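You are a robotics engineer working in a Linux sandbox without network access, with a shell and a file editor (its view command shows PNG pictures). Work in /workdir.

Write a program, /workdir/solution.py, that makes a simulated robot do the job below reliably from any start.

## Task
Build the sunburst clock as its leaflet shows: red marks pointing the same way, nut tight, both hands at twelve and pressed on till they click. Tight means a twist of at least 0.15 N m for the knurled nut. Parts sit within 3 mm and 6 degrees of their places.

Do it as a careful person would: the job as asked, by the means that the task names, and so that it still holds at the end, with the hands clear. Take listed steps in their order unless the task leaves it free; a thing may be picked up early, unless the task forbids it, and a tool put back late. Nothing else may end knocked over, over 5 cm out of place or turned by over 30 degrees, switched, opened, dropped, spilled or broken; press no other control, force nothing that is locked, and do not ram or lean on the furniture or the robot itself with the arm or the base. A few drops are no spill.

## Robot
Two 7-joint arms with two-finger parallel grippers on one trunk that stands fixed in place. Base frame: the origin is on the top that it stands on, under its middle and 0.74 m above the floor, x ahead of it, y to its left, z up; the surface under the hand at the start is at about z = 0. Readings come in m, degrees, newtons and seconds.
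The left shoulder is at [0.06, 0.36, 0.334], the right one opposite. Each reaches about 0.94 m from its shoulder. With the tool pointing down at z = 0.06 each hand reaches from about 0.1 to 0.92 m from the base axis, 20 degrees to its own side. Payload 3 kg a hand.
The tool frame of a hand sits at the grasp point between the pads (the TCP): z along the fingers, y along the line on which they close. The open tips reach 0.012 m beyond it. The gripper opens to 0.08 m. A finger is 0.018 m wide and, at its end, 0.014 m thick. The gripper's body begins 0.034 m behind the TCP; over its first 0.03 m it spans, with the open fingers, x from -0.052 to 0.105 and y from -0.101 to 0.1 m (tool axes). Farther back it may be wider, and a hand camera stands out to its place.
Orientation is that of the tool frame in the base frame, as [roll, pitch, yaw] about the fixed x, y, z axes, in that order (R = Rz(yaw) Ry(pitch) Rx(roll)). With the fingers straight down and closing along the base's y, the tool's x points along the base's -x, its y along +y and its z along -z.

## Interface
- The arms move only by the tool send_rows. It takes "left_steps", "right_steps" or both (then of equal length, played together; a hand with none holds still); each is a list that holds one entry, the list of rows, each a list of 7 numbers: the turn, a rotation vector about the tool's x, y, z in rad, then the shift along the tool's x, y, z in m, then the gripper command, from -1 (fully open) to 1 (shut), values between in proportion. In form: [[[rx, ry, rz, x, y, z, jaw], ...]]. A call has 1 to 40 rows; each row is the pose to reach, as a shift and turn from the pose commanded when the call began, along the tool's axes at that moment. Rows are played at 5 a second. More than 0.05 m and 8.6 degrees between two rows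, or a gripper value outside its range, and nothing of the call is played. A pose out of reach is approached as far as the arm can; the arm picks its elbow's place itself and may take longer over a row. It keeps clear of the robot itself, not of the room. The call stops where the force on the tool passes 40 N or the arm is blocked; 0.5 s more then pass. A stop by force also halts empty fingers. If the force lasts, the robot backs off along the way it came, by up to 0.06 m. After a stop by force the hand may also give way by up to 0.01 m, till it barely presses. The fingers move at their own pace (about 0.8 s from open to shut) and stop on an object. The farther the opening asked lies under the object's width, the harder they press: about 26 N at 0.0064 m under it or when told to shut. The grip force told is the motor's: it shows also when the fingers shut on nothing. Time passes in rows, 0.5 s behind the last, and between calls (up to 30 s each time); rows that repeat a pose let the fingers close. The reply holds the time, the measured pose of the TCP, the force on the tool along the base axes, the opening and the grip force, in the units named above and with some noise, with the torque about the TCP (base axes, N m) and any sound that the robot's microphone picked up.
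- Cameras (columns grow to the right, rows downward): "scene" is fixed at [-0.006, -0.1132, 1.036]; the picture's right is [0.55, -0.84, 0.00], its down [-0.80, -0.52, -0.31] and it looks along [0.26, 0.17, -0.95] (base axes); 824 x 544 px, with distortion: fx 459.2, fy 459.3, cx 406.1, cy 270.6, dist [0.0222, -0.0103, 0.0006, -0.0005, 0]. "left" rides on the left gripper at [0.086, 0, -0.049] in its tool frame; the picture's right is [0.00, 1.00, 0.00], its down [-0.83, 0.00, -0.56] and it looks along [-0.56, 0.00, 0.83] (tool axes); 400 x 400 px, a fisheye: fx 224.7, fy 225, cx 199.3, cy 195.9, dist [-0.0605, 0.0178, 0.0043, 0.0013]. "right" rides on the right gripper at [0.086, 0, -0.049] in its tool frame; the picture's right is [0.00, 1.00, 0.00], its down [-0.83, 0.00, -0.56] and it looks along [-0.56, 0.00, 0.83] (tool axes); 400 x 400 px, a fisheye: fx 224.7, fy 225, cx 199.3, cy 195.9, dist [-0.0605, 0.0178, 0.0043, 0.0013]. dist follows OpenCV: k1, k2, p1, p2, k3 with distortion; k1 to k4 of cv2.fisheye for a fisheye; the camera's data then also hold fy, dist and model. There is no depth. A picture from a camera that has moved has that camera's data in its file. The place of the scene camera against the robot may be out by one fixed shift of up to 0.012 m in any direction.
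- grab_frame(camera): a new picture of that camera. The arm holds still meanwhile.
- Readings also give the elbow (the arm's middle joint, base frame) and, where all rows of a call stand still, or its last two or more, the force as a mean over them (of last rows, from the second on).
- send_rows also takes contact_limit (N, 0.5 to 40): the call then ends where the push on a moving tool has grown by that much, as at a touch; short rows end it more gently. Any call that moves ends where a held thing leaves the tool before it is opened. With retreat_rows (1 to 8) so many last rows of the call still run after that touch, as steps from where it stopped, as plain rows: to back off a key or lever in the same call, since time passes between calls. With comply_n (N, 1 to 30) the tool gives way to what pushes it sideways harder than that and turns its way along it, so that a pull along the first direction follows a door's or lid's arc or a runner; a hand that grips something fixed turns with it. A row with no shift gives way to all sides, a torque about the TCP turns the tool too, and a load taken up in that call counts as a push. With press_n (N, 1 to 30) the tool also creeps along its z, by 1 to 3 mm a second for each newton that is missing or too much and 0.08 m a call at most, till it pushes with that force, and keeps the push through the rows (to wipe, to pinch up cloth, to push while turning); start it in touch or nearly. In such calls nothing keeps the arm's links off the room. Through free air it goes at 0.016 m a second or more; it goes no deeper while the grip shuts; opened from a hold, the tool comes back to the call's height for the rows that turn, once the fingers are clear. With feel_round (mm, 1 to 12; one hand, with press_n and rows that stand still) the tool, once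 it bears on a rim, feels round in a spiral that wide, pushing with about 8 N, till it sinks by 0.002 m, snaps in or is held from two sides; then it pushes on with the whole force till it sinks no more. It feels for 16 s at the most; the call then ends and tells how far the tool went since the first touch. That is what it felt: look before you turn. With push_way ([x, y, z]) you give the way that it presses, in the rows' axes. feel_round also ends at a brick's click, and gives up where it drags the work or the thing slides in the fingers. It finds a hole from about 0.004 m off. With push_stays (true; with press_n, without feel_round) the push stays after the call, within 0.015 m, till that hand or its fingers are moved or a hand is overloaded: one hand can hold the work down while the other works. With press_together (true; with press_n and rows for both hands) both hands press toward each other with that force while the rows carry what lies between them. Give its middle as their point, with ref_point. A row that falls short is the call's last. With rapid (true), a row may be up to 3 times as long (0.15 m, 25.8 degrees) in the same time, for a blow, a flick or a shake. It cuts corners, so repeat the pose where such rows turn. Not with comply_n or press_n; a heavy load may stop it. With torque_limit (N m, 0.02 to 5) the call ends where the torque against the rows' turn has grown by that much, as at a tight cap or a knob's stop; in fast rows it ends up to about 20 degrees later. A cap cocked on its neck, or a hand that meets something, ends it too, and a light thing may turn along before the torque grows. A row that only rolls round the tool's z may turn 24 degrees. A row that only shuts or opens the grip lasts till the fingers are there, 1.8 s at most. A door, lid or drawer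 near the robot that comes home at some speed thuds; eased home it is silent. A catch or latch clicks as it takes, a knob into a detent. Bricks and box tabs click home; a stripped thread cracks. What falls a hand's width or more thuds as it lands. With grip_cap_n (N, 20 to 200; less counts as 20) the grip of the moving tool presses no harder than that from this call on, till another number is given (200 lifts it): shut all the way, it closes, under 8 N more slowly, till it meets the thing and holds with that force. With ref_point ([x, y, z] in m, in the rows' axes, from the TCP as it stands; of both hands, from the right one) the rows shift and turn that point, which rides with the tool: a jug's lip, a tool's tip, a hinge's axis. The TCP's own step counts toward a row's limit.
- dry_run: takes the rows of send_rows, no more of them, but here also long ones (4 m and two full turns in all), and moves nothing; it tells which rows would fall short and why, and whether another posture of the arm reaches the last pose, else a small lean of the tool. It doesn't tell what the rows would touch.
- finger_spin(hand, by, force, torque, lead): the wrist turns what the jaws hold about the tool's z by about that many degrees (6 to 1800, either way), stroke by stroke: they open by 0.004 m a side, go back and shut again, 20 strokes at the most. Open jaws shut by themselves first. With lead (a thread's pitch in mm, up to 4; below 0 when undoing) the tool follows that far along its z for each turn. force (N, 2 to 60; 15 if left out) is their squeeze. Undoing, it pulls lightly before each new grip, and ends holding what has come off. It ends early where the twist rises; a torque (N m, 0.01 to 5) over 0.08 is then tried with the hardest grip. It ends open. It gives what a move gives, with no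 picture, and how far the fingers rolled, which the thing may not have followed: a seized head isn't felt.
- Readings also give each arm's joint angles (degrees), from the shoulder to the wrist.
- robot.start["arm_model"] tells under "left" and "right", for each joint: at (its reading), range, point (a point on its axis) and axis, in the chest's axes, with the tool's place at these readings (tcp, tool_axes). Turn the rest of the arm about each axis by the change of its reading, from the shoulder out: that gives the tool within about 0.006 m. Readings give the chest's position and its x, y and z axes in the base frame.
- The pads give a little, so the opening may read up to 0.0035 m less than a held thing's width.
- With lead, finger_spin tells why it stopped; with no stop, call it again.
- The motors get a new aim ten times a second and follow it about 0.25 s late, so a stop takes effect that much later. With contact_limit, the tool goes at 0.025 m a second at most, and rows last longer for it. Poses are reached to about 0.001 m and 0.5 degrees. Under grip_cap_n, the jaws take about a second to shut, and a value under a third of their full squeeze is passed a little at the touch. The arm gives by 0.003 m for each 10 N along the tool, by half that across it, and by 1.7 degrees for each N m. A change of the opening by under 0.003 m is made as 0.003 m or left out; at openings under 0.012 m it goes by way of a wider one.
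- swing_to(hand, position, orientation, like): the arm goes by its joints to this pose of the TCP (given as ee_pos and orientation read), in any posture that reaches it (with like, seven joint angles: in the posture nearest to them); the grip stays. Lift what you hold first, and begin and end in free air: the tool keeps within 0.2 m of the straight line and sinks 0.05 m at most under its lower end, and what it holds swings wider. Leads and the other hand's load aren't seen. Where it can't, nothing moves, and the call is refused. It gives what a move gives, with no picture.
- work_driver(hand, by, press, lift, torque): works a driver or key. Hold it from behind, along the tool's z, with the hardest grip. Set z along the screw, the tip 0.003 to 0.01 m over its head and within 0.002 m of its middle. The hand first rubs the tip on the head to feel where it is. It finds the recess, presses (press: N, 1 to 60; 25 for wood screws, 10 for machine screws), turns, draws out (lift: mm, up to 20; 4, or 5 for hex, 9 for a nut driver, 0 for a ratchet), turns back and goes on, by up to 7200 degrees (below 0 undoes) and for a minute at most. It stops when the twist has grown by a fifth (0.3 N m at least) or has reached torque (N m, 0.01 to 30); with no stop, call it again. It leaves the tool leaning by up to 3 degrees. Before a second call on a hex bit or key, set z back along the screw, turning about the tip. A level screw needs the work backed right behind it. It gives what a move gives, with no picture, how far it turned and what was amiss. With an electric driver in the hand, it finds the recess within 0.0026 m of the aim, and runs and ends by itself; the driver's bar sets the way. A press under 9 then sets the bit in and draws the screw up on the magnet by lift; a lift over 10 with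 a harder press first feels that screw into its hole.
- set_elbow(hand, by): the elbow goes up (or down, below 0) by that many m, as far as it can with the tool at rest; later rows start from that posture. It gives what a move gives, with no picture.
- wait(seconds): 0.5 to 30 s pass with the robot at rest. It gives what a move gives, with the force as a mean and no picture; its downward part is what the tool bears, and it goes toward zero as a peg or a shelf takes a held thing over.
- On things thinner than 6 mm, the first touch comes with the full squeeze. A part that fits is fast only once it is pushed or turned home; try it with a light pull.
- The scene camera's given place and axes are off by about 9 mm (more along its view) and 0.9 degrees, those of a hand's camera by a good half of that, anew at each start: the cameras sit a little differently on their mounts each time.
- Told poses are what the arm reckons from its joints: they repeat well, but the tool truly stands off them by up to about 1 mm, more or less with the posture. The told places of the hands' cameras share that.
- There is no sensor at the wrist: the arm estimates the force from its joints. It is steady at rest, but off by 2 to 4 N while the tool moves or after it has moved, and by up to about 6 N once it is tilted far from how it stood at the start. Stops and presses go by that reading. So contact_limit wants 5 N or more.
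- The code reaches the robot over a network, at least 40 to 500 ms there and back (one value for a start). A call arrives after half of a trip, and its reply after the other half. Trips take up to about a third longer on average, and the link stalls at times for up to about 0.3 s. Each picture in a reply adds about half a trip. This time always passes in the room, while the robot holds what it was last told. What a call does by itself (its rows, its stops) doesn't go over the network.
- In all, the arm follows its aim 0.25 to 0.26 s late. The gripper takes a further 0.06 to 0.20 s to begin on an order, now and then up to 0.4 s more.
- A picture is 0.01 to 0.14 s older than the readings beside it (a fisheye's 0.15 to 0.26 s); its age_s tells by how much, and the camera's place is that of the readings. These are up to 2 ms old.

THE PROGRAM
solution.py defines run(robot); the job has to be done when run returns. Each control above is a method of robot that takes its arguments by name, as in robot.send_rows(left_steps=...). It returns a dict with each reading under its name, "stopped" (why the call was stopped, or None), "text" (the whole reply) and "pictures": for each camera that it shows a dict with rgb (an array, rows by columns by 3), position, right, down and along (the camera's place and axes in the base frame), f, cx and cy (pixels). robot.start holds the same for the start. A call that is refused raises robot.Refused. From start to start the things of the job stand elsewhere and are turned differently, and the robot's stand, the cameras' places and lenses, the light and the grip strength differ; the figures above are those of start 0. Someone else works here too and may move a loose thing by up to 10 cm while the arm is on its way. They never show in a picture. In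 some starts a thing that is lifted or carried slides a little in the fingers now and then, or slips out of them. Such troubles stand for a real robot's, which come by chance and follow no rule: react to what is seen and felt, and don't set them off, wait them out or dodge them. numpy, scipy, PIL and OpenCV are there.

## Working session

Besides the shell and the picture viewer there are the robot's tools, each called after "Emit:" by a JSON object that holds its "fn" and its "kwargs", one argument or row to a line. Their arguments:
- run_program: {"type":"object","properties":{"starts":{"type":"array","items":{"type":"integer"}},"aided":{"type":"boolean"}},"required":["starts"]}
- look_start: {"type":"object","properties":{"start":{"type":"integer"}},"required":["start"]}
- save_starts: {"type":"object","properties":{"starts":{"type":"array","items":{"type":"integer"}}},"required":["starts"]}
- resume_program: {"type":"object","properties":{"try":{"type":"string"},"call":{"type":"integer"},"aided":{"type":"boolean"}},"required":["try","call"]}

Start 0 reads:
t: 0.0
left_ee_pos: [0.4939, 0.3447, 0.3353]
left_orientation: [-180.0, 0.0, 180.0]
left_force: [0.0, 0.0, 0.0]
left_ft_torque: [0.0, 0.0, 0.0]
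left_finger_gap: 0.0799
left_grip_force: 0.0
left_joint angles: [1.3, -19.7, 0.7, 139.1, 0.3, 60.5, 1.8]
left_elbow: [0.0311, 0.3599, 0.659]
right_ee_pos: [0.5817, -0.1364, 0.3328]
right_orientation: [180.0, 0.0, -180.0]
right_force: [0.0, 0.0, 0.0]
right_ft_torque: [0.0, 0.0, 0.0]
right_finger_gap: 0.0799
right_grip_force: 0.0
right_joint angles: [18.4, 3.4, 4.9, 114.2, -0.3, 62.4, 23.4]
right_elbow: [0.1539, -0.3209, 0.6452]
chest position: [-0.0, 0.0, 0.3341]
chest axes: [[1.0, 0.0, 0.0], [0.0, 1.0, 0.0], [0.0, 0.0, 1.0]]
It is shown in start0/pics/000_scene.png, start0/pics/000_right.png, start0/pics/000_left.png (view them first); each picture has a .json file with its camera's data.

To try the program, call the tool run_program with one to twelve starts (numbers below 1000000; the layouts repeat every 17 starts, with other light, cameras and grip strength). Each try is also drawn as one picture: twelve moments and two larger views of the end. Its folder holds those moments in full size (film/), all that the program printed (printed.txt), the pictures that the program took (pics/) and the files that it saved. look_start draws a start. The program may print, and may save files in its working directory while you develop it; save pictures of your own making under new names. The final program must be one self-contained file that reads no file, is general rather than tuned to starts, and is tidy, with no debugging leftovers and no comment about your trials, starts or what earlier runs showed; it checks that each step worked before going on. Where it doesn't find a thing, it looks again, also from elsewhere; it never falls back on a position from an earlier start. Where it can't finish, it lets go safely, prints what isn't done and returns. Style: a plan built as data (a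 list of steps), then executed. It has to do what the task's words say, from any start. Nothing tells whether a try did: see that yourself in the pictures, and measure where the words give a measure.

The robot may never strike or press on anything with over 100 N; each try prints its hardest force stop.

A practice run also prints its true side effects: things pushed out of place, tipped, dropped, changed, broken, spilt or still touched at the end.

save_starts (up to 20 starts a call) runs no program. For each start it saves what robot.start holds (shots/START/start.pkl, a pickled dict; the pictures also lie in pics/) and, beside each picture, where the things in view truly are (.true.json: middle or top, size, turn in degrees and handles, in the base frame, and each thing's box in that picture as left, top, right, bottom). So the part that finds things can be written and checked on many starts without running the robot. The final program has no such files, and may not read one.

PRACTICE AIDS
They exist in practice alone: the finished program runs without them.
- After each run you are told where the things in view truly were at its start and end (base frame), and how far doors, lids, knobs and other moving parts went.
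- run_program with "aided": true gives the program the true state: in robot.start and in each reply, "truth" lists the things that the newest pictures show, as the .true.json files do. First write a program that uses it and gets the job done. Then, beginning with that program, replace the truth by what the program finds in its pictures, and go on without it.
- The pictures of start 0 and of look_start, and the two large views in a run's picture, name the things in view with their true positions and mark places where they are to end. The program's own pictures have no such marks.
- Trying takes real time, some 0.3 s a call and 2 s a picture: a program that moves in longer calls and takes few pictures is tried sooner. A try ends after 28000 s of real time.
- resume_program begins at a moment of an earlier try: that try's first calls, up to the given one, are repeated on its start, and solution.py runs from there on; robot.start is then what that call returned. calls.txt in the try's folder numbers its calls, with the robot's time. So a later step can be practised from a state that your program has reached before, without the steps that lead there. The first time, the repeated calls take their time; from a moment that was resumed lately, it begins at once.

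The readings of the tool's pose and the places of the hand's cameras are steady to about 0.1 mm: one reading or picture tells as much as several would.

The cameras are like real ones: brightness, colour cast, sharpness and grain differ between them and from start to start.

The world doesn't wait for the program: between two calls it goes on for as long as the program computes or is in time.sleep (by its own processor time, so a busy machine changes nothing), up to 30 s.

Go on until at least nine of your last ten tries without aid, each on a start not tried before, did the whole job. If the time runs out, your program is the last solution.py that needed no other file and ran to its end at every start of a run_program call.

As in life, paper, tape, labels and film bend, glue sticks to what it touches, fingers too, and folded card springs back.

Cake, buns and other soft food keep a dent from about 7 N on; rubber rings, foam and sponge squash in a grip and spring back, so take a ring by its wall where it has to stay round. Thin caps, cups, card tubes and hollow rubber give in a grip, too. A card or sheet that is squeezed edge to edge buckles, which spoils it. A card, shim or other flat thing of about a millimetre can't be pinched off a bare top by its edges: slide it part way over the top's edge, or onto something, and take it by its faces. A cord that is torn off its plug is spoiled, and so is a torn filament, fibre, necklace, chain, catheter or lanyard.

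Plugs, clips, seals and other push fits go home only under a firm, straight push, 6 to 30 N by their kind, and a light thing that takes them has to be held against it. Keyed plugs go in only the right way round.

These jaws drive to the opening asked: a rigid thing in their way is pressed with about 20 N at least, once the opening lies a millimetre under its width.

```bash
cd /workdir; ls -laR . | head -50; for f in start0/pics/*.json; do echo $f; cat $f; echo; done; nproc; free -g; python3 -V
```

```text
.:
total 16
drwxr-xr-x  4 agent agent 4096 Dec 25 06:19 .
drwxr-xr-x 22 root  root  4096 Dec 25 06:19 ..
drwxr-xr-x  2 agent agent 4096 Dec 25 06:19 pics
drwxr-xr-x  3 agent agent 4096 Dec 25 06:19 start0

./pics:
total 8
drwxr-xr-x 2 agent agent 4096 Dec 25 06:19 .
drwxr-xr-x 4 agent agent 4096 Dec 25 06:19 ..

./start0:
total 12
drwxr-xr-x 3 agent agent 4096 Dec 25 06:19 .
drwxr-xr-x 4 agent agent 4096 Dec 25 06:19 ..
drwxr-xr-x 2 agent agent 4096 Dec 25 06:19 pics

./start0/pics:
total 1168
drwxr-xr-x 2 agent agent   4096 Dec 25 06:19 .
drwxr-xr-x 3 agent agent   4096 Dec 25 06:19 ..
-rw-r--r-- 1 agent agent    269 Jan  1  1970 000_left.json
-rw-r--r-- 1 agent agent 246174 Jan  1  1970 000_left.png
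-rw-r--r-- 1 agent agent    274 Jan  1  1970 000_right.json
-rw-r--r-- 1 agent agent 198787 Jan  1  1970 000_right.png
-rw-r--r-- 1 agent agent    275 Jan  1  1970 000_scene.json
-rw-r--r-- 1 agent agent 722728 Jan  1  1970 000_scene.png
start0/pics/000_left.json
{"position": [0.4083, 0.3444, 0.3841], "right": [0.0001, 1.0, -0.0002], "down": [0.8267, 0.0, 0.5626], "along": [0.5626, -0.0002, -0.8267], "f": 224.7, "cx": 199.3, "cy": 195.9, "fy": 225.0, "dist": [-0.0605, 0.0178, 0.0043, 0.0013], "model": "fisheye", "age_s": 0.246}
start0/pics/000_right.json
{"position": [0.4951, -0.1369, 0.3817], "right": [-0.0002, 1.0, -0.0007], "down": [0.8267, 0.0005, 0.5626], "along": [0.5626, -0.0004, -0.8267], "f": 224.7, "cx": 199.3, "cy": 195.9, "fy": 225.0, "dist": [-0.0605, 0.0178, 0.0043, 0.0013], "model": "fisheye", "age_s": 0.203}
start0/pics/000_scene.json
{"position": [-0.006, -0.1132, 1.036], "right": [0.5463, -0.8376, 0.0], "down": [-0.795, -0.5185, -0.3149], "along": [0.2637, 0.172, -0.9491], "f": 459.2, "cx": 406.1, "cy": 270.6, "fy": 459.3, "dist": [0.0222, -0.0103, 0.0006, -0.0005, 0], "model": "radial", "age_s": 0.046}
2
               total        used        free      shared  buff/cache   available
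Mem:               3           0           3           0           0           3
Swap:              0           0           0
Python 3.13.15
```

View /workdir/start0/pics/000_scene.png

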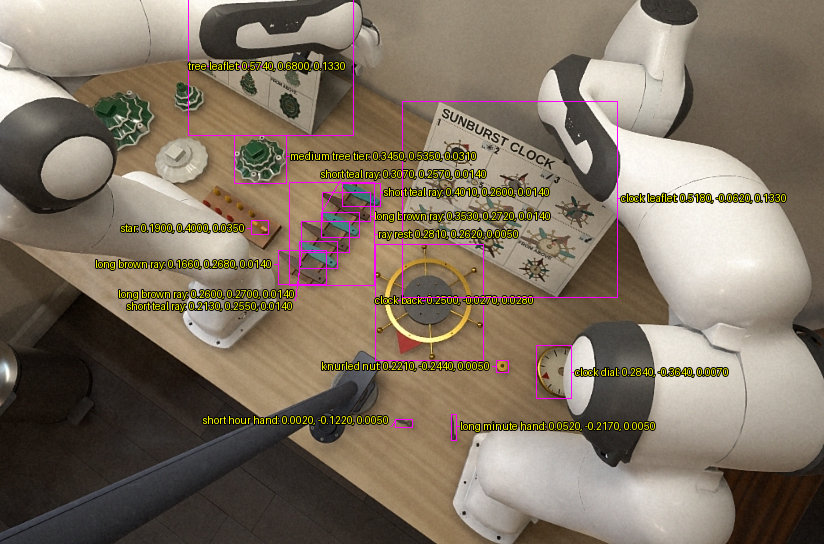

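View /workdir/start0/pics/000_right.png

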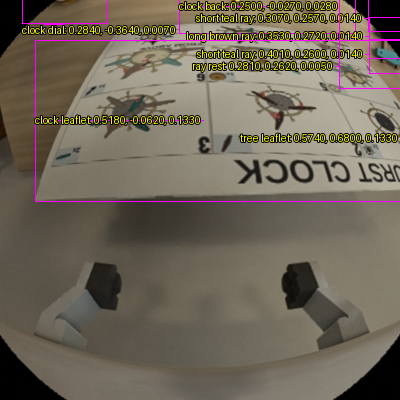

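View /workdir/start0/pics/000_left.png

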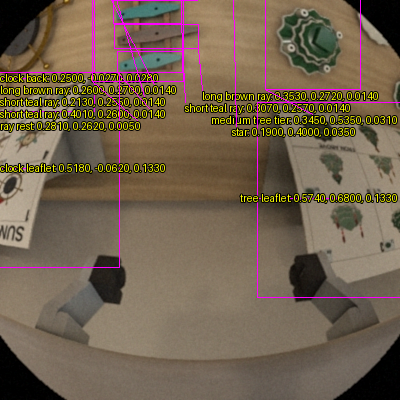

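Emit:
{"fn": "save_starts", "kwargs": {
  "starts": [0,1,2,3,4,5,6,7,8,9,10,11,12,13,14,15,16]
}}

```text
shots/0: start.pkl, pics/000_scene.true.json, pics/000_right.true.json, pics/000_left.true.json
shots/1: start.pkl, pics/000_scene.true.json, pics/000_right.true.json, pics/000_left.true.json
shots/2: start.pkl, pics/000_scene.true.json, pics/000_right.true.json, pics/000_left.true.json
shots/3: start.pkl, pics/000_scene.true.json, pics/000_right.true.json, pics/000_left.true.json
shots/4: start.pkl, pics/000_scene.true.json, pics/000_right.true.json, pics/000_left.true.json
shots/5: start.pkl, pics/000_scene.true.json, pics/000_right.true.json, pics/000_left.true.json
shots/6: start.pkl, pics/000_scene.true.json, pics/000_right.true.json, pics/000_left.true.json
shots/7: start.pkl, pics/000_scene.true.json, pics/000_right.true.json, pics/000_left.true.json
shots/8: start.pkl, pics/000_scene.true.json, pics/000_right.true.json, pics/000_left.true.json
shots/9: start.pkl, pics/000_scene.true.json, pics/000_right.true.json, pics/000_left.true.json
shots/10: start.pkl, pics/000_scene.true.json, pics/000_right.true.json, pics/000_left.true.json
shots/11: start.pkl, pics/000_scene.true.json, pics/000_right.true.json, pics/000_left.true.json
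shots/12: start.pkl, pics/000_scene.true.json, pics/000_right.true.json, pics/000_left.true.json
shots/13: start.pkl, pics/000_scene.true.json, pics/000_right.true.json, pics/000_left.true.json
shots/14: start.pkl, pics/000_scene.true.json, pics/000_right.true.json, pics/000_left.true.json
shots/15: start.pkl, pics/000_scene.true.json, pics/000_right.true.json, pics/000_left.true.json
shots/16: start.pkl, pics/000_scene.true.json, pics/000_right.true.json, pics/000_left.true.json
```

```bash
cd /workdir; ls -R shots/0 pics; cat shots/0/pics/000_scene.true.json; echo; python3 -c "
import pickle
d=pickle.load(open('shots/0/start.pkl','rb'))
for k,v in d.items():
    if k=='pictures':
        for c,p in v.items(): print(c,{a:(b if a!='rgb' else b.shape) for a,b in p.items()})
    else: print(k,v)
"; pip list 2>/dev/null
```

```text
pics:

shots/0:
pics
start.pkl

shots/0/pics:
000_left.json
000_left.png
000_left.true.json
000_right.json
000_right.png
000_right.true.json
000_scene.json
000_scene.png
000_scene.true.json
{"time_s": 0.0, "things": [{"name": "clock back", "centre": [0.25, -0.027, 0.028], "size": [0.278, 0.263, 0.056], "yaw": 96.0, "tilt": 0, "foot_top_z": [0.0, 0.056], "box": [375, 244, 483, 360]}, {"name": "long brown ray", "centre": [0.166, 0.268, 0.014], "size": [0.132, 0.027, 0.008], "yaw": 89.0, "tilt": 0, "foot_top_z": [0.01, 0.018], "box": [278, 250, 326, 284]}, {"name": "long brown ray", "centre": [0.26, 0.27, 0.014], "size": [0.132, 0.027, 0.008], "yaw": 91.0, "tilt": 0, "foot_top_z": [0.01, 0.018], "box": [301, 221, 349, 252]}, {"name": "long brown ray", "centre": [0.353, 0.272, 0.014], "size": [0.132, 0.027, 0.008], "yaw": 93.0, "tilt": 0, "foot_top_z": [0.01, 0.018], "box": [322, 192, 370, 221]}, {"name": "short teal ray", "centre": [0.213, 0.255,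 0.014], "size": [0.104, 0.027, 0.008], "yaw": 89.0, "tilt": 0, "foot_top_z": [0.01, 0.018], "box": [299, 241, 337, 268]}, {"name": "short teal ray", "centre": [0.307, 0.257, 0.014], "size": [0.104, 0.027, 0.008], "yaw": 91.0, "tilt": 0, "foot_top_z": [0.01, 0.018], "box": [321, 212, 359, 237]}, {"name": "short teal ray", "centre": [0.401, 0.26, 0.014], "size": [0.104, 0.027, 0.008], "yaw": 93.0, "tilt": 0, "foot_top_z": [0.01, 0.018], "box": [342, 183, 380, 206]}, {"name": "clock dial", "centre": [0.284, -0.364, 0.007], "size": [0.114, 0.114, 0.013], "yaw": 48.0, "tilt": 0, "foot_top_z": [0.0, 0.013], "box": [536, 345, 571, 398]}, {"name": "knurled nut", "centre": [0.221, -0.244, 0.005], "size": [0.026, 0.026, 0.009], "yaw": 174.0, "tilt": 0, "foot_top_z": [0.0, 0.009], "box": [496, 360, 508, 372]}, {"name": "short hour hand", "centre": [0.002, -0.122, 0.005], "size": [0.012, 0.04, 0.009], "yaw": 16.0, "tilt": 0, "foot_top_z": [0.0, 0.009], "box": [395, 419, 412, 427]}, {"name": "long minute hand", "centre": [0.052, -0.217, 0.005], "size": [0.012, 0.055, 0.009], "yaw": -55.0, "tilt": 0, "foot_top_z": [0.0, 0.009], "box": [451, 414, 456, 440]}, {"name": "clock leaflet", "centre": [0.518, -0.062, 0.133], "size": [0.42, 0.193, 0.265], "yaw": -88.0, "tilt": 0, "foot_top_z": [0.0, 0.265], "box": [402, 101, 617, 297]}, {"name": "medium tree tier", "centre": [0.345, 0.535, 0.031], "size": [0.126, 0.126, 0.061], "yaw": -108.0, "tilt": 0, "foot_top_z": [0.0, 0.061], "box": [234, 135, 286, 183]}, {"name": "ray rest", "centre": [0.281, 0.262, 0.005], "size": [0.06, 0.28, 0.01], "yaw": -89.0, "tilt": 0, "foot_top_z": [0.0, 0.01], "box": [289, 182, 374, 285]}, {"name": "tree leaflet", "centre": [0.574, 0.68, 0.133], "size": [0.42, 0.193, 0.265], "yaw": -90.0, "tilt": 0, "foot_top_z":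 [0.0, 0.265], "box": [188, -6, 353, 135]}, {"name": "star", "centre": [0.19, 0.4, 0.035], "size": [0.044, 0.014, 0.057], "yaw": -90.0, "tilt": 0, "foot_top_z": [0.006, 0.063], "box": [251, 220, 268, 234]}]}
stopped None
text t: 0.0
left_ee_pos: [0.4939, 0.3447, 0.3353]
left_orientation: [-180.0, 0.0, 180.0]
left_force: [0.0, 0.0, 0.0]
left_ft_torque: [0.0, 0.0, 0.0]
left_finger_gap: 0.0799
left_grip_force: 0.0
left_joint angles: [1.3, -19.7, 0.7, 139.1, 0.3, 60.5, 1.8]
left_elbow: [0.0311, 0.3599, 0.659]
right_ee_pos: [0.5817, -0.1364, 0.3328]
right_orientation: [180.0, 0.0, -180.0]
right_force: [0.0, 0.0, 0.0]
right_ft_torque: [0.0, 0.0, 0.0]
right_finger_gap: 0.0799
right_grip_force: 0.0
right_joint angles: [18.4, 3.4, 4.9, 114.2, -0.3, 62.4, 23.4]
right_elbow: [0.1539, -0.3209, 0.6452]
chest position: [-0.0, 0.0, 0.3341]
chest axes: [[1.0, 0.0, 0.0], [0.0, 1.0, 0.0], [0.0, 0.0, 1.0]]
t 0.0
left_ee_pos [0.4939, 0.3447, 0.3353]
left_orientation [-180.0, 0.0, 180.0]
left_force [0.0, 0.0, 0.0]
left_ft_torque [0.0, 0.0, 0.0]
left_finger_gap 0.0799
left_grip_force 0.0
left_joint angles [1.3, -19.7, 0.7, 139.1, 0.3, 60.5, 1.8]
left_elbow [0.0311, 0.3599, 0.659]
right_ee_pos [0.5817, -0.1364, 0.3328]
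right_orientation [180.0, 0.0, -180.0]
right_force [0.0, 0.0, 0.0]
right_ft_torque [0.0, 0.0, 0.0]
right_finger_gap 0.0799
right_grip_force 0.0
right_joint angles [18.4, 3.4, 4.9, 114.2, -0.3, 62.4, 23.4]
right_elbow [0.1539, -0.3209, 0.6452]
chest position [-0.0, 0.0, 0.3341]
chest axes [[1.0, 0.0, 0.0], [0.0, 1.0, 0.0], [0.0, 0.0, 1.0]]
scene {'position': array([-0.006 , -0.1132,  1.036 ]), 'right': array([ 0.5463, -0.8376,  0.    ]), 'down': array([-0.795 , -0.5185, -0.3149]), 'along': array([ 0.2637,  0.172 , -0.9491]), 'f': 459.2, 'cx': 406.1, 'cy': 270.6, 'fy': 459.3, 'dist': array([ 0.0222, -0.0103,  0.0006, -0.0005,  0.    ]), 'model': 'radial', 'age_s': 0.046, 'rgb': (544, 824, 3)}
right {'position': array([ 0.4951, -0.1369,  0.3817]), 'right': array([-2.e-04,  1.e+00, -7.e-04]), 'down': array([8.267e-01, 5.000e-04, 5.626e-01]), 'along': array([ 5.626e-01, -4.000e-04, -8.267e-01]), 'f': 224.7, 'cx': 199.3, 'cy': 195.9, 'fy': 225.0, 'dist': array([-0.0605,  0.0178,  0.0043,  0.0013]), 'model': 'fisheye', 'age_s': 0.203, 'rgb': (400, 400, 3)}
left {'position': array([0.4083, 0.3444, 0.3841]), 'right': array([ 1.e-04,  1.e+00, -2.e-04]), 'down': array([0.8267, 0.    , 0.5626]), 'along': array([ 5.626e-01, -2.000e-04, -8.267e-01]), 'f': 224.7, 'cx': 199.3, 'cy': 195.9, 'fy': 225.0, 'dist': array([-0.0605,  0.0178,  0.0043,  0.0013]), 'model': 'fisheye', 'age_s': 0.246, 'rgb': (400, 400, 3)}
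arm_model {'left': {'at': [1.32, -19.68, 0.68, 139.13, 0.26, 60.55, 1.83], 'range': [[-164.0, 164.0], [-99.0, 99.0], [-164.0, 164.0], [6.0, 174.0], [-164.0, 164.0], [-33.0, 179.0], [-209.0, 119.0]], 'point': [[0.06, 0.36, 0.0], [0.06, 0.36, 0.0], [-0.0464, 0.3625, 0.2976], [0.0313, 0.3597, 0.3254], [0.406, 0.3473, 0.2084], [0.406, 0.3473, 0.2084], [0.4939, 0.3445, 0.1014]], 'axis': [[0.0, 0.0, -1.0], [0.023, 0.9997, 0.0], [0.3366, -0.0078, -0.9416], [0.0343, 0.9994, 0.004], [-0.8703, 0.0279, 0.4917], [0.032, 0.9995, 0.0001], [0.0, -0.0001, 1.0]], 'slides': [False, False, False, False, False, False, False], 'tcp': [0.4939, 0.3445, 0.0014], 'tool_axes': [[-1.0, 0.0002, 0.0], [0.0002, 1.0, 0.0001], [0.0, 0.0001, -1.0]]}, 'right': {'at': [18.43, 3.43, 4.87, 114.17, -0.35, 62.42, 23.44], 'range': [[-164.0, 164.0], [-99.0, 99.0], [-164.0, 164.0], [6.0, 174.0], [-164.0, 164.0], [-33.0, 179.0], [-209.0, 119.0]], 'point': [[0.06, -0.36, 0.0], [0.06, -0.36, 0.0], [0.0779, -0.354, 0.3155], [0.1535, -0.3214, 0.3106], [0.501, -0.1713, 0.2059], [0.501, -0.1713, 0.2059], [0.5818, -0.1363, 0.0988]], 'axis': [[0.0, 0.0, 1.0], [-0.3161, 0.9487, 0.0], [0.0567, 0.0189, 0.9982], [-0.3954, 0.9185, 0.0051], [0.8132, 0.3526, -0.4631], [-0.398, 0.9174, -0.0003], [0.0, -0.0004, -1.0]], 'slides': [False, False, False, False, False, False, False], 'tcp': [0.5818, -0.1364, -0.0012], 'tool_axes': [[-1.0, -0.0001, 0.0], [-0.0001, 1.0, -0.0004], [0.0, -0.0004, -1.0]]}}
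```

```bash
cd /workdir; mkdir -p dev; cat > dev/mont.py <<'E'
import pickle, numpy as np, cv2, json
from PIL import Image
ims=[pickle.load(open(f'shots/{i}/start.pkl','rb'))['pictures']['scene']['rgb'] for i in range(17)]
for k in range(5):
    s=ims[k*4:k*4+4]
    while len(s)<4: s.append(np.zeros_like(ims[0]))
    s=[cv2.resize(x,(824,544)) if x.shape[:2]!=(544,824) else x for x in s]
    Image.fromarray(np.vstack([np.hstack(s[:2]),np.hstack(s[2:])])).save(f'dev/m{k}.png')
for i in range(17):
    d=pickle.load(open(f'shots/{i}/start.pkl','rb'))
    print('==',i,d['pictures']['scene']['rgb'].shape,d['pictures']['scene']['position'],d['pictures']['scene']['along'],d['pictures']['scene']['f'],d['left_ee_pos'],d['left_orientation'],d['right_ee_pos'],d['right_orientation'],d['chest position'],d['arm_model']['left']['point'][0],d['arm_model']['right']['point'][0])
    T={}
    for c in ['scene','left','right']:
        for t in json.load(open(f'shots/{i}/pics/000_{c}.true.json'))['things']:
            T[(t['name'],tuple(t['centre']))]=t
    for k,t in sorted(T.items()): print('   ',t['name'],t['centre'],t['size'],t['yaw'])
E
python3 dev/mont.py
```

```text
== 0 (544, 824, 3) [-0.006  -0.1132  1.036 ] [ 0.2637  0.172  -0.9491] 459.2 [0.4939, 0.3447, 0.3353] [-180.0, 0.0, 180.0] [0.5817, -0.1364, 0.3328] [180.0, 0.0, -180.0] [-0.0, 0.0, 0.3341] [0.06, 0.36, 0.0] [0.06, -0.36, 0.0]
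    clock back [0.25, -0.027, 0.028] [0.278, 0.263, 0.056] 96.0
    clock dial [0.284, -0.364, 0.007] [0.114, 0.114, 0.013] 48.0
    clock leaflet [0.518, -0.062, 0.133] [0.42, 0.193, 0.265] -88.0
    knurled nut [0.221, -0.244, 0.005] [0.026, 0.026, 0.009] 174.0
    long brown ray [0.166, 0.268, 0.014] [0.132, 0.027, 0.008] 89.0
    long brown ray [0.26, 0.27, 0.014] [0.132, 0.027, 0.008] 91.0
    long brown ray [0.353, 0.272, 0.014] [0.132, 0.027, 0.008] 93.0
    long minute hand [0.052, -0.217, 0.005] [0.012, 0.055, 0.009] -55.0
    medium tree tier [0.345, 0.535, 0.031] [0.126, 0.126, 0.061] -108.0
    ray rest [0.281, 0.262, 0.005] [0.06, 0.28, 0.01] -89.0
    short hour hand [0.002, -0.122, 0.005] [0.012, 0.04, 0.009] 16.0
    short teal ray [0.213, 0.255, 0.014] [0.104, 0.027, 0.008] 89.0
    short teal ray [0.307, 0.257, 0.014] [0.104, 0.027, 0.008] 91.0
    short teal ray [0.401, 0.26, 0.014] [0.104, 0.027, 0.008] 93.0
    star [0.19, 0.4, 0.035] [0.044, 0.014, 0.057] -90.0
    tree leaflet [0.574, 0.68, 0.133] [0.42, 0.193, 0.265] -90.0
== 1 (544, 824, 3) [ 0.0457 -0.0855  0.9971] [ 0.2683  0.1941 -0.9436] 493.1 [0.39, 0.4944, 0.2408] [180.0, 0.0, -180.0] [0.5957, -0.0032, 0.3164] [180.0, 0.1, -180.0] [0.0001, -0.0, 0.334] [0.06, 0.36, 0.0] [0.06, -0.36, 0.0]
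    clock back [0.351, 0.135, 0.028] [0.278, 0.263, 0.056] -98.0
    clock dial [0.409, -0.141, 0.007] [0.114, 0.114, 0.013] -68.0
    clock leaflet [0.615, 0.105, 0.133] [0.42, 0.193, 0.265] -90.0
    knurled nut [0.284, -0.172, 0.005] [0.026, 0.026, 0.009] -100.0
    long brown ray [0.247, 0.404, 0.014] [0.132, 0.027, 0.008] 97.0
    long brown ray [0.339, 0.419, 0.014] [0.132, 0.027, 0.008] 99.0
    long brown ray [0.431, 0.434, 0.014] [0.132, 0.027, 0.008] 101.0
    long minute hand [0.079, -0.2, 0.005] [0.012, 0.055, 0.009] 18.0
    ray rest [0.361, 0.413, 0.005] [0.06, 0.28, 0.01] -81.0
    short hour hand [0.234, -0.076, 0.005] [0.012, 0.04, 0.009] 9.0
    short teal ray [0.295, 0.398, 0.014] [0.104, 0.027, 0.008] 97.0
    short teal ray [0.388, 0.413, 0.014] [0.104, 0.027, 0.008] 99.0
    short teal ray [0.48, 0.428, 0.014] [0.104, 0.027, 0.008] 101.0
    star [0.24, 0.55, 0.035] [0.044, 0.014, 0.057] -90.0
    yellow peg light [0.259, 0.597, 0.025] [0.012, 0.012, 0.038] -150.0
    yellow peg light [0.259, 0.633, 0.025] [0.012, 0.012, 0.038] 170.0
== 2 (544, 824, 3) [0.1142 0.7789 0.6295] [ 0.3388 -0.7266 -0.5977] 634.3 [0.5456, 0.3798, 0.2481] [180.0, -0.1, 180.0] [0.5137, -0.1105, 0.3155] [179.9, 0.1, -179.9] [0.0002, -0.0, 0.334] [0.06, 0.36, 0.0] [0.06, -0.36, 0.0]
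    clock back [0.297, 0.061, 0.028] [0.278, 0.263, 0.056] -180.0
    clock dial [0.482, -0.256, 0.007] [0.114, 0.114, 0.013] -32.0
    clock leaflet [0.674, -0.01, 0.133] [0.42, 0.193, 0.265] -90.0
    knurled nut [0.448, -0.119, 0.005] [0.026, 0.026, 0.009] 104.0
    long brown ray [0.263, 0.316, 0.014] [0.132, 0.027, 0.008] 90.0
    long brown ray [0.356, 0.318, 0.014] [0.132, 0.027, 0.008] 92.0
    long brown ray [0.449, 0.321, 0.014] [0.132, 0.027, 0.008] 94.0
    long minute hand [0.27, -0.303, 0.005] [0.012, 0.055, 0.009] 158.0
    medium tree tier [0.445, 0.585, 0.031] [0.126, 0.126, 0.061] -108.0
    ray rest [0.377, 0.31, 0.005] [0.06, 0.28, 0.01] -88.0
    short hour hand [0.268, -0.18, 0.005] [0.012, 0.04, 0.009] -62.0
    short teal ray [0.309, 0.303, 0.014] [0.104, 0.027, 0.008] 90.0
    short teal ray [0.403, 0.305, 0.014] [0.104, 0.027, 0.008] 92.0
    short teal ray [0.497, 0.308, 0.014] [0.104, 0.027, 0.008] 94.0
    star [0.29, 0.45, 0.035] [0.044, 0.014, 0.057] -90.0
    yellow peg light [0.309, 0.497, 0.025] [0.012, 0.012, 0.038] -150.0
== 3 (544, 824, 3) [-0.0093 -0.088   0.9789] [ 0.2923  0.153  -0.944 ] 480.2 [0.3579, 0.4258, 0.2787] [180.0, 0.1, 180.0] [0.5577, -0.048, 0.3188] [180.0, 0.0, 180.0] [-0.0001, -0.0, 0.3341] [0.06, 0.36, 0.0] [0.06, -0.36, 0.0]
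    clock back [0.239, 0.095, 0.028] [0.278, 0.263, 0.056] -7.0
    clock dial [0.401, -0.168, 0.007] [0.114, 0.114, 0.013] 105.0
    clock leaflet [0.674, 0.04, 0.133] [0.42, 0.193, 0.265] -90.0
    knurled nut [0.172, -0.1, 0.005] [0.026, 0.026, 0.009] -136.0
    long brown ray [0.244, 0.328, 0.014] [0.132, 0.027, 0.008] 101.0
    long brown ray [0.335, 0.348, 0.014] [0.132, 0.027, 0.008] 103.0
    long brown ray [0.426, 0.369, 0.014] [0.132, 0.027, 0.008] 105.0
    long minute hand [0.311, -0.267, 0.005] [0.012, 0.055, 0.009] -97.0
    ray rest [0.357, 0.344, 0.005] [0.06, 0.28, 0.01] -77.0
    red peg light [0.271, 0.547, 0.025] [0.012, 0.012, 0.038] -150.0
    short hour hand [0.267, -0.169, 0.005] [0.012, 0.04, 0.009] -173.0
    short teal ray [0.292, 0.324, 0.014] [0.104, 0.027, 0.008] 101.0
    short teal ray [0.384, 0.345, 0.014] [0.104, 0.027, 0.008] 103.0
    short teal ray [0.476, 0.365, 0.014] [0.104, 0.027, 0.008] 105.0
    star [0.29, 0.5, 0.035] [0.044, 0.014, 0.057] -90.0
    yellow peg light [0.309, 0.547, 0.025] [0.012, 0.012, 0.038] -150.0
== 4 (544, 824, 3) [ 0.0383 -0.0357  1.0325] [ 0.1195 -0.0016 -0.9928] 558.5 [0.4944, 0.2624, 0.2549] [180.0, 0.0, -180.0] [0.5883, -0.2382, 0.3027] [180.0, -0.1, 180.0] [-0.0, 0.0, 0.334] [0.06, 0.36, 0.0] [0.06, -0.36, 0.0]
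    clock back [0.301, -0.004, 0.028] [0.278, 0.263, 0.056] 174.0
    clock dial [0.382, -0.277, 0.007] [0.114, 0.114, 0.013] -78.0
    clock leaflet [0.568, -0.084, 0.133] [0.42, 0.193, 0.265] -90.0
    knurled nut [0.09, -0.115, 0.005] [0.026, 0.026, 0.009] 69.0
    long brown ray [0.239, 0.26, 0.014] [0.132, 0.027, 0.008] 79.0
    long brown ray [0.331, 0.246, 0.014] [0.132, 0.027, 0.008] 81.0
    long brown ray [0.423, 0.232, 0.014] [0.132, 0.027, 0.008] 83.0
    long minute hand [0.271, -0.383, 0.005] [0.012, 0.055, 0.009] -70.0
    medium tree tier [0.345, 0.535, 0.031] [0.126, 0.126, 0.061] -108.0
    ray rest [0.35, 0.234, 0.005] [0.06, 0.28, 0.01] -99.0
    short hour hand [0.033, -0.252, 0.005] [0.012, 0.04, 0.009] 112.0
    short teal ray [0.282, 0.239, 0.014] [0.104, 0.027, 0.008] 79.0
    short teal ray [0.375, 0.225, 0.014] [0.104, 0.027, 0.008] 81.0
    short teal ray [0.468, 0.211, 0.014] [0.104, 0.027, 0.008] 83.0
    star [0.19, 0.4, 0.035] [0.044, 0.014, 0.057] -90.0
    yellow peg light [0.209, 0.447, 0.025] [0.012, 0.012, 0.038] -150.0
== 5 (544, 824, 3) [0.1441 0.0503 1.0613] [ 0.1653  0.0337 -0.9857] 652.5 [0.5689, 0.4008, 0.263] [-180.0, 0.0, -180.0] [0.5401, -0.1039, 0.2699] [180.0, 0.0, -180.0] [-0.0001, -0.0, 0.334] [0.06, 0.36, 0.0] [0.06, -0.36, 0.0]
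    clock back [0.304, 0.062, 0.028] [0.278, 0.263, 0.056] -107.0
    clock dial [0.444, -0.258, 0.007] [0.114, 0.114, 0.013] -133.0
    clock leaflet [0.66, 0.082, 0.133] [0.42, 0.193, 0.265] -91.0
    knurled nut [0.312, -0.175, 0.005] [0.026, 0.026, 0.009] -1.0
    long brown ray [0.205, 0.352, 0.014] [0.132, 0.027, 0.008] 80.0
    long brown ray [0.298, 0.339, 0.014] [0.132, 0.027, 0.008] 82.0
    long brown ray [0.39, 0.326, 0.014] [0.132, 0.027, 0.008] 84.0
    long minute hand [0.235, -0.258, 0.005] [0.012, 0.055, 0.009] -110.0
    medium tree tier [0.445, 0.635, 0.031] [0.126, 0.126, 0.061] -108.0
    ray rest [0.317, 0.328, 0.005] [0.06, 0.28, 0.01] -98.0
    short hour hand [0.307, -0.236, 0.005] [0.012, 0.04, 0.009] 68.0
    short teal ray [0.249, 0.332, 0.014] [0.104, 0.027, 0.008] 80.0
    short teal ray [0.342, 0.319, 0.014] [0.104, 0.027, 0.008] 82.0
    short teal ray [0.435, 0.306, 0.014] [0.104, 0.027, 0.008] 84.0
    star [0.29, 0.5, 0.035] [0.044, 0.014, 0.057] -90.0
    yellow peg light [0.309, 0.547, 0.025] [0.012, 0.012, 0.038] -150.0
== 6 (544, 824, 3) [-0.0123 -0.0729  0.993 ] [ 0.3466  0.1474 -0.9263] 554.5 [0.4753, 0.4741, 0.2741] [-180.0, -0.1, -180.0] [0.5482, -0.0595, 0.3292] [180.0, 0.0, -179.9] [0.0, -0.0, 0.334] [0.06, 0.36, 0.0] [0.06, -0.36, 0.0]
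    clock back [0.351, 0.099, 0.028] [0.278, 0.263, 0.056] -85.0
    clock dial [0.359, -0.236, 0.007] [0.114, 0.114, 0.013] -85.0
    clock leaflet [0.659, 0.053, 0.133] [0.42, 0.193, 0.265] -89.0
    knurled nut [0.255, -0.091, 0.005] [0.026, 0.026, 0.009] -87.0
    long brown ray [0.274, 0.352, 0.014] [0.132, 0.027, 0.008] 100.0
    long brown ray [0.365, 0.371, 0.014] [0.132, 0.027, 0.008] 102.0
    long brown ray [0.457, 0.391, 0.014] [0.132, 0.027, 0.008] 104.0
    long minute hand [0.188, -0.299, 0.005] [0.012, 0.055, 0.009] 57.0
    medium tree tier [0.445, 0.635, 0.031] [0.126, 0.126, 0.061] -108.0
    ray rest [0.388, 0.367, 0.005] [0.06, 0.28, 0.01] -78.0
    short hour hand [0.109, -0.065, 0.005] [0.012, 0.04, 0.009] -148.0
    short teal ray [0.322, 0.348, 0.014] [0.104, 0.027, 0.008] 100.0
    short teal ray [0.414, 0.367, 0.014] [0.104, 0.027, 0.008] 102.0
    short teal ray [0.506, 0.387, 0.014] [0.104, 0.027, 0.008] 104.0
    star [0.29, 0.5, 0.035] [0.044, 0.014, 0.057] -90.0
    yellow peg light [0.309, 0.547, 0.025] [0.012, 0.012, 0.038] -150.0
== 7 (544, 824, 3) [ 0.0922 -0.022   1.0714] [ 0.1809 -0.0013 -0.9835] 586.9 [0.4304, 0.2836, 0.3344] [180.0, 0.0, -179.9] [0.6445, -0.2268, 0.2787] [180.0, 0.0, -180.0] [0.0, -0.0, 0.3339] [0.06, 0.36, 0.0] [0.06, -0.36, 0.0]
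    clock back [0.386, -0.025, 0.028] [0.278, 0.263, 0.056] -87.0
    clock dial [0.281, -0.414, 0.007] [0.114, 0.114, 0.013] -122.0
    clock leaflet [0.655, -0.076, 0.133] [0.42, 0.193, 0.265] -91.0
    knurled nut [0.212, -0.057, 0.005] [0.026, 0.026, 0.009] 163.0
    long brown ray [0.324, 0.226, 0.014] [0.132, 0.027, 0.008] 104.0
    long brown ray [0.414, 0.252, 0.014] [0.132, 0.027, 0.008] 106.0
    long brown ray [0.504, 0.278, 0.014] [0.132, 0.027, 0.008] 108.0
    long minute hand [0.315, -0.24, 0.005] [0.012, 0.055, 0.009] 7.0
    ray rest [0.436, 0.249, 0.005] [0.06, 0.28, 0.01] -74.0
    red peg light [0.271, 0.447, 0.025] [0.012, 0.012, 0.038] -150.0
    short hour hand [0.152, -0.151, 0.005] [0.012, 0.04, 0.009] 2.0
    short teal ray [0.372, 0.226, 0.014] [0.104, 0.027, 0.008] 104.0
    short teal ray [0.463, 0.252, 0.014] [0.104, 0.027, 0.008] 106.0
    short teal ray [0.553, 0.278, 0.014] [0.104, 0.027, 0.008] 108.0
    star [0.29, 0.4, 0.035] [0.044, 0.014, 0.057] -90.0
    yellow peg light [0.309, 0.447, 0.025] [0.012, 0.012, 0.038] -150.0
== 8 (544, 824, 3) [ 0.1231 -0.0064  1.0803] [ 0.1947  0.0042 -0.9809] 488.2 [0.5947, 0.3187, 0.259] [-180.0, 0.1, -180.0] [0.6664, -0.2099, 0.2649] [-180.0, 0.0, -180.0] [0.0001, 0.0001, 0.334] [0.06, 0.36, 0.0] [0.06, -0.36, 0.0]
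    clock back [0.358, 0.007, 0.028] [0.278, 0.263, 0.056] -91.0
    clock dial [0.466, -0.262, 0.007] [0.114, 0.114, 0.013] -31.0
    clock leaflet [0.667, -0.062, 0.133] [0.42, 0.193, 0.265] -92.0
    knurled nut [0.188, -0.175, 0.005] [0.026, 0.026, 0.009] 163.0
    long brown ray [0.337, 0.254, 0.014] [0.132, 0.027, 0.008] 86.0
    long brown ray [0.43, 0.25, 0.014] [0.132, 0.027, 0.008] 88.0
    long brown ray [0.524, 0.247, 0.014] [0.132, 0.027, 0.008] 90.0
    long minute hand [0.383, -0.433, 0.005] [0.012, 0.055, 0.009] 177.0
    medium tree tier [0.445, 0.535, 0.031] [0.126, 0.126, 0.061] -108.0
    ray rest [0.451, 0.241, 0.005] [0.06, 0.28, 0.01] -92.0
    short hour hand [0.271, -0.18, 0.005] [0.012, 0.04, 0.009] 144.0
    short teal ray [0.383, 0.238, 0.014] [0.104, 0.027, 0.008] 86.0
    short teal ray [0.477, 0.235, 0.014] [0.104, 0.027, 0.008] 88.0
    short teal ray [0.571, 0.231, 0.014] [0.104, 0.027, 0.008] 90.0
    star [0.29, 0.4, 0.035] [0.044, 0.014, 0.057] -90.0
    yellow peg light [0.309, 0.447, 0.025] [0.012, 0.012, 0.038] -150.0
== 9 (544, 824, 3) [ 0.1478 -0.7054  0.4323] [ 0.2298  0.8818 -0.4119] 623.2 [0.4496, 0.4986, 0.3115] [179.9, -0.1, 179.8] [0.5612, 0.0222, 0.285] [180.0, 0.0, 180.0] [0.0, 0.0001, 0.334] [0.06, 0.36, 0.0] [0.06, -0.36, 0.0]
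    clock back [0.265, 0.109, 0.028] [0.278, 0.263, 0.056] -91.0
    clock dial [0.412, -0.166, 0.007] [0.114, 0.114, 0.013] -103.0
    clock leaflet [0.603, 0.007, 0.133] [0.42, 0.193, 0.265] -87.0
    knurled nut [0.274, -0.08, 0.005] [0.026, 0.026, 0.009] -114.0
    long brown ray [0.261, 0.376, 0.014] [0.132, 0.027, 0.008] 77.0
    long brown ray [0.353, 0.358, 0.014] [0.132, 0.027, 0.008] 79.0
    long brown ray [0.445, 0.34, 0.014] [0.132, 0.027, 0.008] 81.0
    long minute hand [0.222, -0.251, 0.005] [0.012, 0.055, 0.009] 134.0
    medium tree tier [0.395, 0.635, 0.031] [0.126, 0.126, 0.061] -108.0
    ray rest [0.372, 0.345, 0.005] [0.06, 0.28, 0.01] -101.0
    short hour hand [0.186, -0.139, 0.005] [0.012, 0.04, 0.009] -118.0
    short teal ray [0.304, 0.354, 0.014] [0.104, 0.027, 0.008] 77.0
    short teal ray [0.396, 0.336, 0.014] [0.104, 0.027, 0.008] 79.0
    short teal ray [0.489, 0.318, 0.014] [0.104, 0.027, 0.008] 81.0
    star [0.24, 0.5, 0.035] [0.044, 0.014, 0.057] -90.0
    yellow peg light [0.259, 0.547, 0.025] [0.012, 0.012, 0.038] -150.0
== 10 (544, 824, 3) [0.0459 0.0622 1.0602] [ 0.2381 -0.0052 -0.9712] 641.0 [0.5144, 0.4704, 0.2427] [180.0, 0.0, 179.9] [0.5687, -0.0954, 0.3236] [180.0, 0.0, -180.0] [0.0001, -0.0001, 0.3339] [0.06, 0.36, 0.0] [0.06, -0.36, 0.0]
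    clock back [0.365, 0.099, 0.028] [0.278, 0.263, 0.056] -97.0
    clock dial [0.464, -0.195, 0.007] [0.114, 0.114, 0.013] 10.0
    clock leaflet [0.674, 0.04, 0.133] [0.42, 0.193, 0.265] -90.0
    knurled nut [0.222, -0.174, 0.005] [0.026, 0.026, 0.009] 146.0
    long brown ray [0.241, 0.352, 0.014] [0.132, 0.027, 0.008] 98.0
    long brown ray [0.334, 0.368, 0.014] [0.132, 0.027, 0.008] 100.0
    long brown ray [0.426, 0.384, 0.014] [0.132, 0.027, 0.008] 102.0
    long minute hand [0.236, -0.332, 0.005] [0.012, 0.055, 0.009] 126.0
    medium tree tier [0.445, 0.635, 0.031] [0.126, 0.126, 0.061] -108.0
    ray rest [0.356, 0.362, 0.005] [0.06, 0.28, 0.01] -80.0
    short hour hand [0.253, -0.085, 0.005] [0.012, 0.04, 0.009] 70.0
    short teal ray [0.29, 0.346, 0.014] [0.104, 0.027, 0.008] 98.0
    short teal ray [0.382, 0.362, 0.014] [0.104, 0.027, 0.008] 100.0
    short teal ray [0.475, 0.378, 0.014] [0.104, 0.027, 0.008] 102.0
    star [0.29, 0.5, 0.035] [0.044, 0.014, 0.057] -90.0
    yellow peg light [0.309, 0.547, 0.025] [0.012, 0.012, 0.038] -150.0
== 11 (544, 824, 3) [8.0000e-04 7.0700e-02 1.0805e+00] [ 0.2076 -0.0136 -0.9781] 550.1 [0.5271, 0.4168, 0.2674] [-180.0, 0.0, -179.9] [0.557, -0.0584, 0.3114] [-179.8, 0.0, -179.9] [0.0001, -0.0001, 0.3339] [0.06, 0.36, 0.0] [0.06, -0.36, 0.0]
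    clock back [0.312, 0.036, 0.028] [0.278, 0.263, 0.056] -174.0
    clock dial [0.383, -0.248, 0.007] [0.114, 0.114, 0.013] -18.0
    clock leaflet [0.619, -0.035, 0.133] [0.42, 0.193, 0.265] -90.0
    knurled nut [0.099, -0.117, 0.005] [0.026, 0.026, 0.009] -45.0
    long brown ray [0.304, 0.265, 0.014] [0.132, 0.027, 0.008] 102.0
    long brown ray [0.395, 0.289, 0.014] [0.132, 0.027, 0.008] 104.0
    long brown ray [0.485, 0.312, 0.014] [0.132, 0.027, 0.008] 106.0
    long minute hand [0.16, -0.194, 0.005] [0.012, 0.055, 0.009] -39.0
    medium tree tier [0.395, 0.585, 0.031] [0.126, 0.126, 0.061] -108.0
    ray rest [0.417, 0.285, 0.005] [0.06, 0.28, 0.01] -76.0
    short hour hand [0.165, -0.274, 0.005] [0.012, 0.04, 0.009] 170.0
    short teal ray [0.353, 0.263, 0.014] [0.104, 0.027, 0.008] 102.0
    short teal ray [0.444, 0.287, 0.014] [0.104, 0.027, 0.008] 104.0
    short teal ray [0.535, 0.31, 0.014] [0.104, 0.027, 0.008] 106.0
    star [0.24, 0.45, 0.035] [0.044, 0.014, 0.057] -90.0
    yellow peg light [0.259, 0.497, 0.025] [0.012, 0.012, 0.038] -150.0
== 12 (544, 824, 3) [-0.118   0.2542  0.7906] [ 0.4599 -0.4645 -0.7568] 643.4 [0.5541, -0.0796, 0.3064] [-180.0, 0.0, -179.9] [0.0686, -0.7796, 0.2822] [-180.0, 0.0, 180.0] [0.0001, 0.0, 0.3339] [0.06, 0.36, 0.0] [0.06, -0.36, 0.0]
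    clock back [0.348, -0.247, 0.028] [0.278, 0.263, 0.056] -87.0
    clock dial [0.432, -0.63, 0.007] [0.114, 0.114, 0.013] 41.0
    clock leaflet [0.612, -0.316, 0.133] [0.42, 0.193, 0.265] -89.0
    knurled nut [0.304, -0.483, 0.005] [0.026, 0.026, 0.009] -23.0
    long brown ray [0.169, -0.001, 0.014] [0.132, 0.027, 0.008] 105.0
    long brown ray [0.258, 0.026, 0.014] [0.132, 0.027, 0.008] 107.0
    long brown ray [0.348, 0.053, 0.014] [0.132, 0.027, 0.008] 109.0
    long minute hand [0.121, -0.66, 0.005] [0.012, 0.055, 0.009] 175.0
    ray rest [0.281, 0.024, 0.005] [0.06, 0.28, 0.01] -73.0
    short hour hand [0.257, -0.557, 0.005] [0.012, 0.04, 0.009] -49.0
    short teal ray [0.217, -0.001, 0.014] [0.104, 0.027, 0.008] 105.0
    short teal ray [0.307, 0.026, 0.014] [0.104, 0.027, 0.008] 107.0
    short teal ray [0.397, 0.053, 0.014] [0.104, 0.027, 0.008] 109.0
== 13 (544, 824, 3) [ 0.1006 -0.6873  0.6602] [ 0.3537  0.6988 -0.6217] 534.3 [0.5886, 0.294, 0.3373] [180.0, 0.0, -180.0] [0.5997, -0.1994, 0.2535] [180.0, 0.0, 179.9] [-0.0, 0.0, 0.3339] [0.06, 0.36, 0.0] [0.06, -0.36, 0.0]
    clock back [0.406, 0.002, 0.028] [0.278, 0.263, 0.056] 93.0
    clock dial [0.476, -0.233, 0.007] [0.114, 0.114, 0.013] -105.0
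    clock leaflet [0.666, -0.12, 0.133] [0.42, 0.193, 0.265] -91.0
    knurled nut [0.283, -0.179, 0.005] [0.026, 0.026, 0.009] 76.0
    long brown ray [0.271, 0.239, 0.014] [0.132, 0.027, 0.008] 101.0
    long brown ray [0.362, 0.261, 0.014] [0.132, 0.027, 0.008] 103.0
    long brown ray [0.453, 0.283, 0.014] [0.132, 0.027, 0.008] 105.0
    long minute hand [0.273, -0.346, 0.005] [0.012, 0.055, 0.009] 67.0
    medium tree tier [0.445, 0.535, 0.031] [0.126, 0.126, 0.061] -108.0
    ray rest [0.384, 0.257, 0.005] [0.06, 0.28, 0.01] -77.0
    short hour hand [0.333, -0.204, 0.005] [0.012, 0.04, 0.009] 32.0
    short teal ray [0.319, 0.236, 0.014] [0.104, 0.027, 0.008] 101.0
    short teal ray [0.411, 0.258, 0.014] [0.104, 0.027, 0.008] 103.0
    short teal ray [0.502, 0.28, 0.014] [0.104, 0.027, 0.008] 105.0
    star [0.29, 0.4, 0.035] [0.044, 0.014, 0.057] -90.0
    yellow peg light [0.309, 0.447, 0.025] [0.012, 0.012, 0.038] -150.0
== 14 (544, 824, 3) [ 0.0225 -1.0319  0.8503] [ 0.2377  0.7726 -0.5887] 725.5 [0.542, 0.2581, 0.297] [180.0, 0.0, 180.0] [0.5044, -0.1597, 0.2481] [180.0, 0.0, 180.0] [-0.0, -0.0001, 0.3341] [0.06, 0.36, 0.0] [0.06, -0.36, 0.0]
    clock back [0.225, -0.009, 0.028] [0.278, 0.263, 0.056] 9.0
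    clock dial [0.248, -0.307, 0.007] [0.114, 0.114, 0.013] 171.0
    clock leaflet [0.631, -0.183, 0.133] [0.42, 0.193, 0.265] -81.0
    knurled nut [0.215, -0.204, 0.005] [0.026, 0.026, 0.009] -140.0
    long brown ray [0.277, 0.269, 0.014] [0.132, 0.027, 0.008] 71.0
    long brown ray [0.366, 0.242, 0.014] [0.132, 0.027, 0.008] 73.0
    long brown ray [0.456, 0.215, 0.014] [0.132, 0.027, 0.008] 75.0
    long minute hand [0.447, -0.245, 0.005] [0.012, 0.055, 0.009] 2.0
    medium tree tier [0.445, 0.535, 0.031] [0.126, 0.126, 0.061] -108.0
    ray rest [0.384, 0.227, 0.005] [0.06, 0.28, 0.01] -107.0
    short hour hand [0.348, -0.213, 0.005] [0.012, 0.04, 0.009] -104.0
    short teal ray [0.317, 0.242, 0.014] [0.104, 0.027, 0.008] 71.0
    short teal ray [0.407, 0.215, 0.014] [0.104, 0.027, 0.008] 73.0
    short teal ray [0.497, 0.188, 0.014] [0.104, 0.027, 0.008] 75.0
    star [0.29, 0.4, 0.035] [0.044, 0.014, 0.057] -90.0
    yellow peg light [0.309, 0.447, 0.025] [0.012, 0.012, 0.038] -150.0
== 15 (544, 824, 3) [0.0431 0.8111 0.5186] [ 0.391  -0.7749 -0.4966] 645.0 [0.4727, 0.3002, 0.3129] [180.0, 0.0, 180.0] [0.4793, -0.0758, 0.2427] [180.0, 0.0, 180.0] [0.0002, 0.0001, 0.334] [0.06, 0.36, 0.0] [0.06, -0.36, 0.0]
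    clock back [0.33, 0.055, 0.028] [0.278, 0.263, 0.056] 174.0
    clock dial [0.425, -0.268, 0.007] [0.114, 0.114, 0.013] -25.0
    clock leaflet [0.619, -0.051, 0.133] [0.42, 0.193, 0.265] -90.0
    knurled nut [0.301, -0.209, 0.005] [0.026, 0.026, 0.009] 67.0
    long brown ray [0.193, 0.315, 0.014] [0.132, 0.027, 0.008] 96.0
    long brown ray [0.285, 0.327, 0.014] [0.132, 0.027, 0.008] 98.0
    long brown ray [0.378, 0.34, 0.014] [0.132, 0.027, 0.008] 100.0
    long minute hand [0.255, -0.335, 0.005] [0.012, 0.055, 0.009] 35.0
    medium tree tier [0.395, 0.585, 0.031] [0.126, 0.126, 0.061] -108.0
    ray rest [0.307, 0.321, 0.005] [0.06, 0.28, 0.01] -82.0
    short hour hand [0.314, -0.276, 0.005] [0.012, 0.04, 0.009] -144.0
    short teal ray [0.241, 0.307, 0.014] [0.104, 0.027, 0.008] 96.0
    short teal ray [0.334, 0.32, 0.014] [0.104, 0.027, 0.008] 98.0
    short teal ray [0.427, 0.333, 0.014] [0.104, 0.027, 0.008] 100.0
    star [0.24, 0.45, 0.035] [0.044, 0.014, 0.057] -90.0
    yellow peg light [0.259, 0.497, 0.025] [0.012, 0.012, 0.038] -150.0
== 16 (544, 824, 3) [0.031  0.1898 1.0268] [ 0.1922 -0.3022 -0.9337] 594.9 [0.5495, 0.1843, 0.3181] [-180.0, 0.1, 179.9] [0.4912, -0.312, 0.2556] [180.0, 0.0, -180.0] [0.0003, -0.0001, 0.3339] [0.06, 0.36, 0.0] [0.06, -0.36, 0.0]
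    clock back [0.295, -0.062, 0.028] [0.278, 0.263, 0.056] -180.0
    clock dial [0.466, -0.336, 0.007] [0.114, 0.114, 0.013] 147.0
    clock leaflet [0.674, -0.11, 0.133] [0.42, 0.193, 0.265] -90.0
    knurled nut [0.119, -0.204, 0.005] [0.026, 0.026, 0.009] -98.0
    long brown ray [0.197, 0.185, 0.014] [0.132, 0.027, 0.008] 89.0
    long brown ray [0.29, 0.186, 0.014] [0.132, 0.027, 0.008] 91.0
    long brown ray [0.384, 0.187, 0.014] [0.132, 0.027, 0.008] 93.0
    long minute hand [0.312, -0.423, 0.005] [0.012, 0.055, 0.009] -127.0
    medium tree tier [0.445, 0.485, 0.031] [0.126, 0.126, 0.061] -108.0
    ray rest [0.311, 0.177, 0.005] [0.06, 0.28, 0.01] -89.0
    short hour hand [0.235, -0.311, 0.005] [0.012, 0.04, 0.009] 114.0
    short teal ray [0.244, 0.172, 0.014] [0.104, 0.027, 0.008] 89.0
    short teal ray [0.338, 0.173, 0.014] [0.104, 0.027, 0.008] 91.0
    short teal ray [0.432, 0.174, 0.014] [0.104, 0.027, 0.008] 93.0
    star [0.29, 0.35, 0.035] [0.044, 0.014, 0.057] -90.0
    yellow peg light [0.309, 0.397, 0.025] [0.012, 0.012, 0.038] -150.0
```

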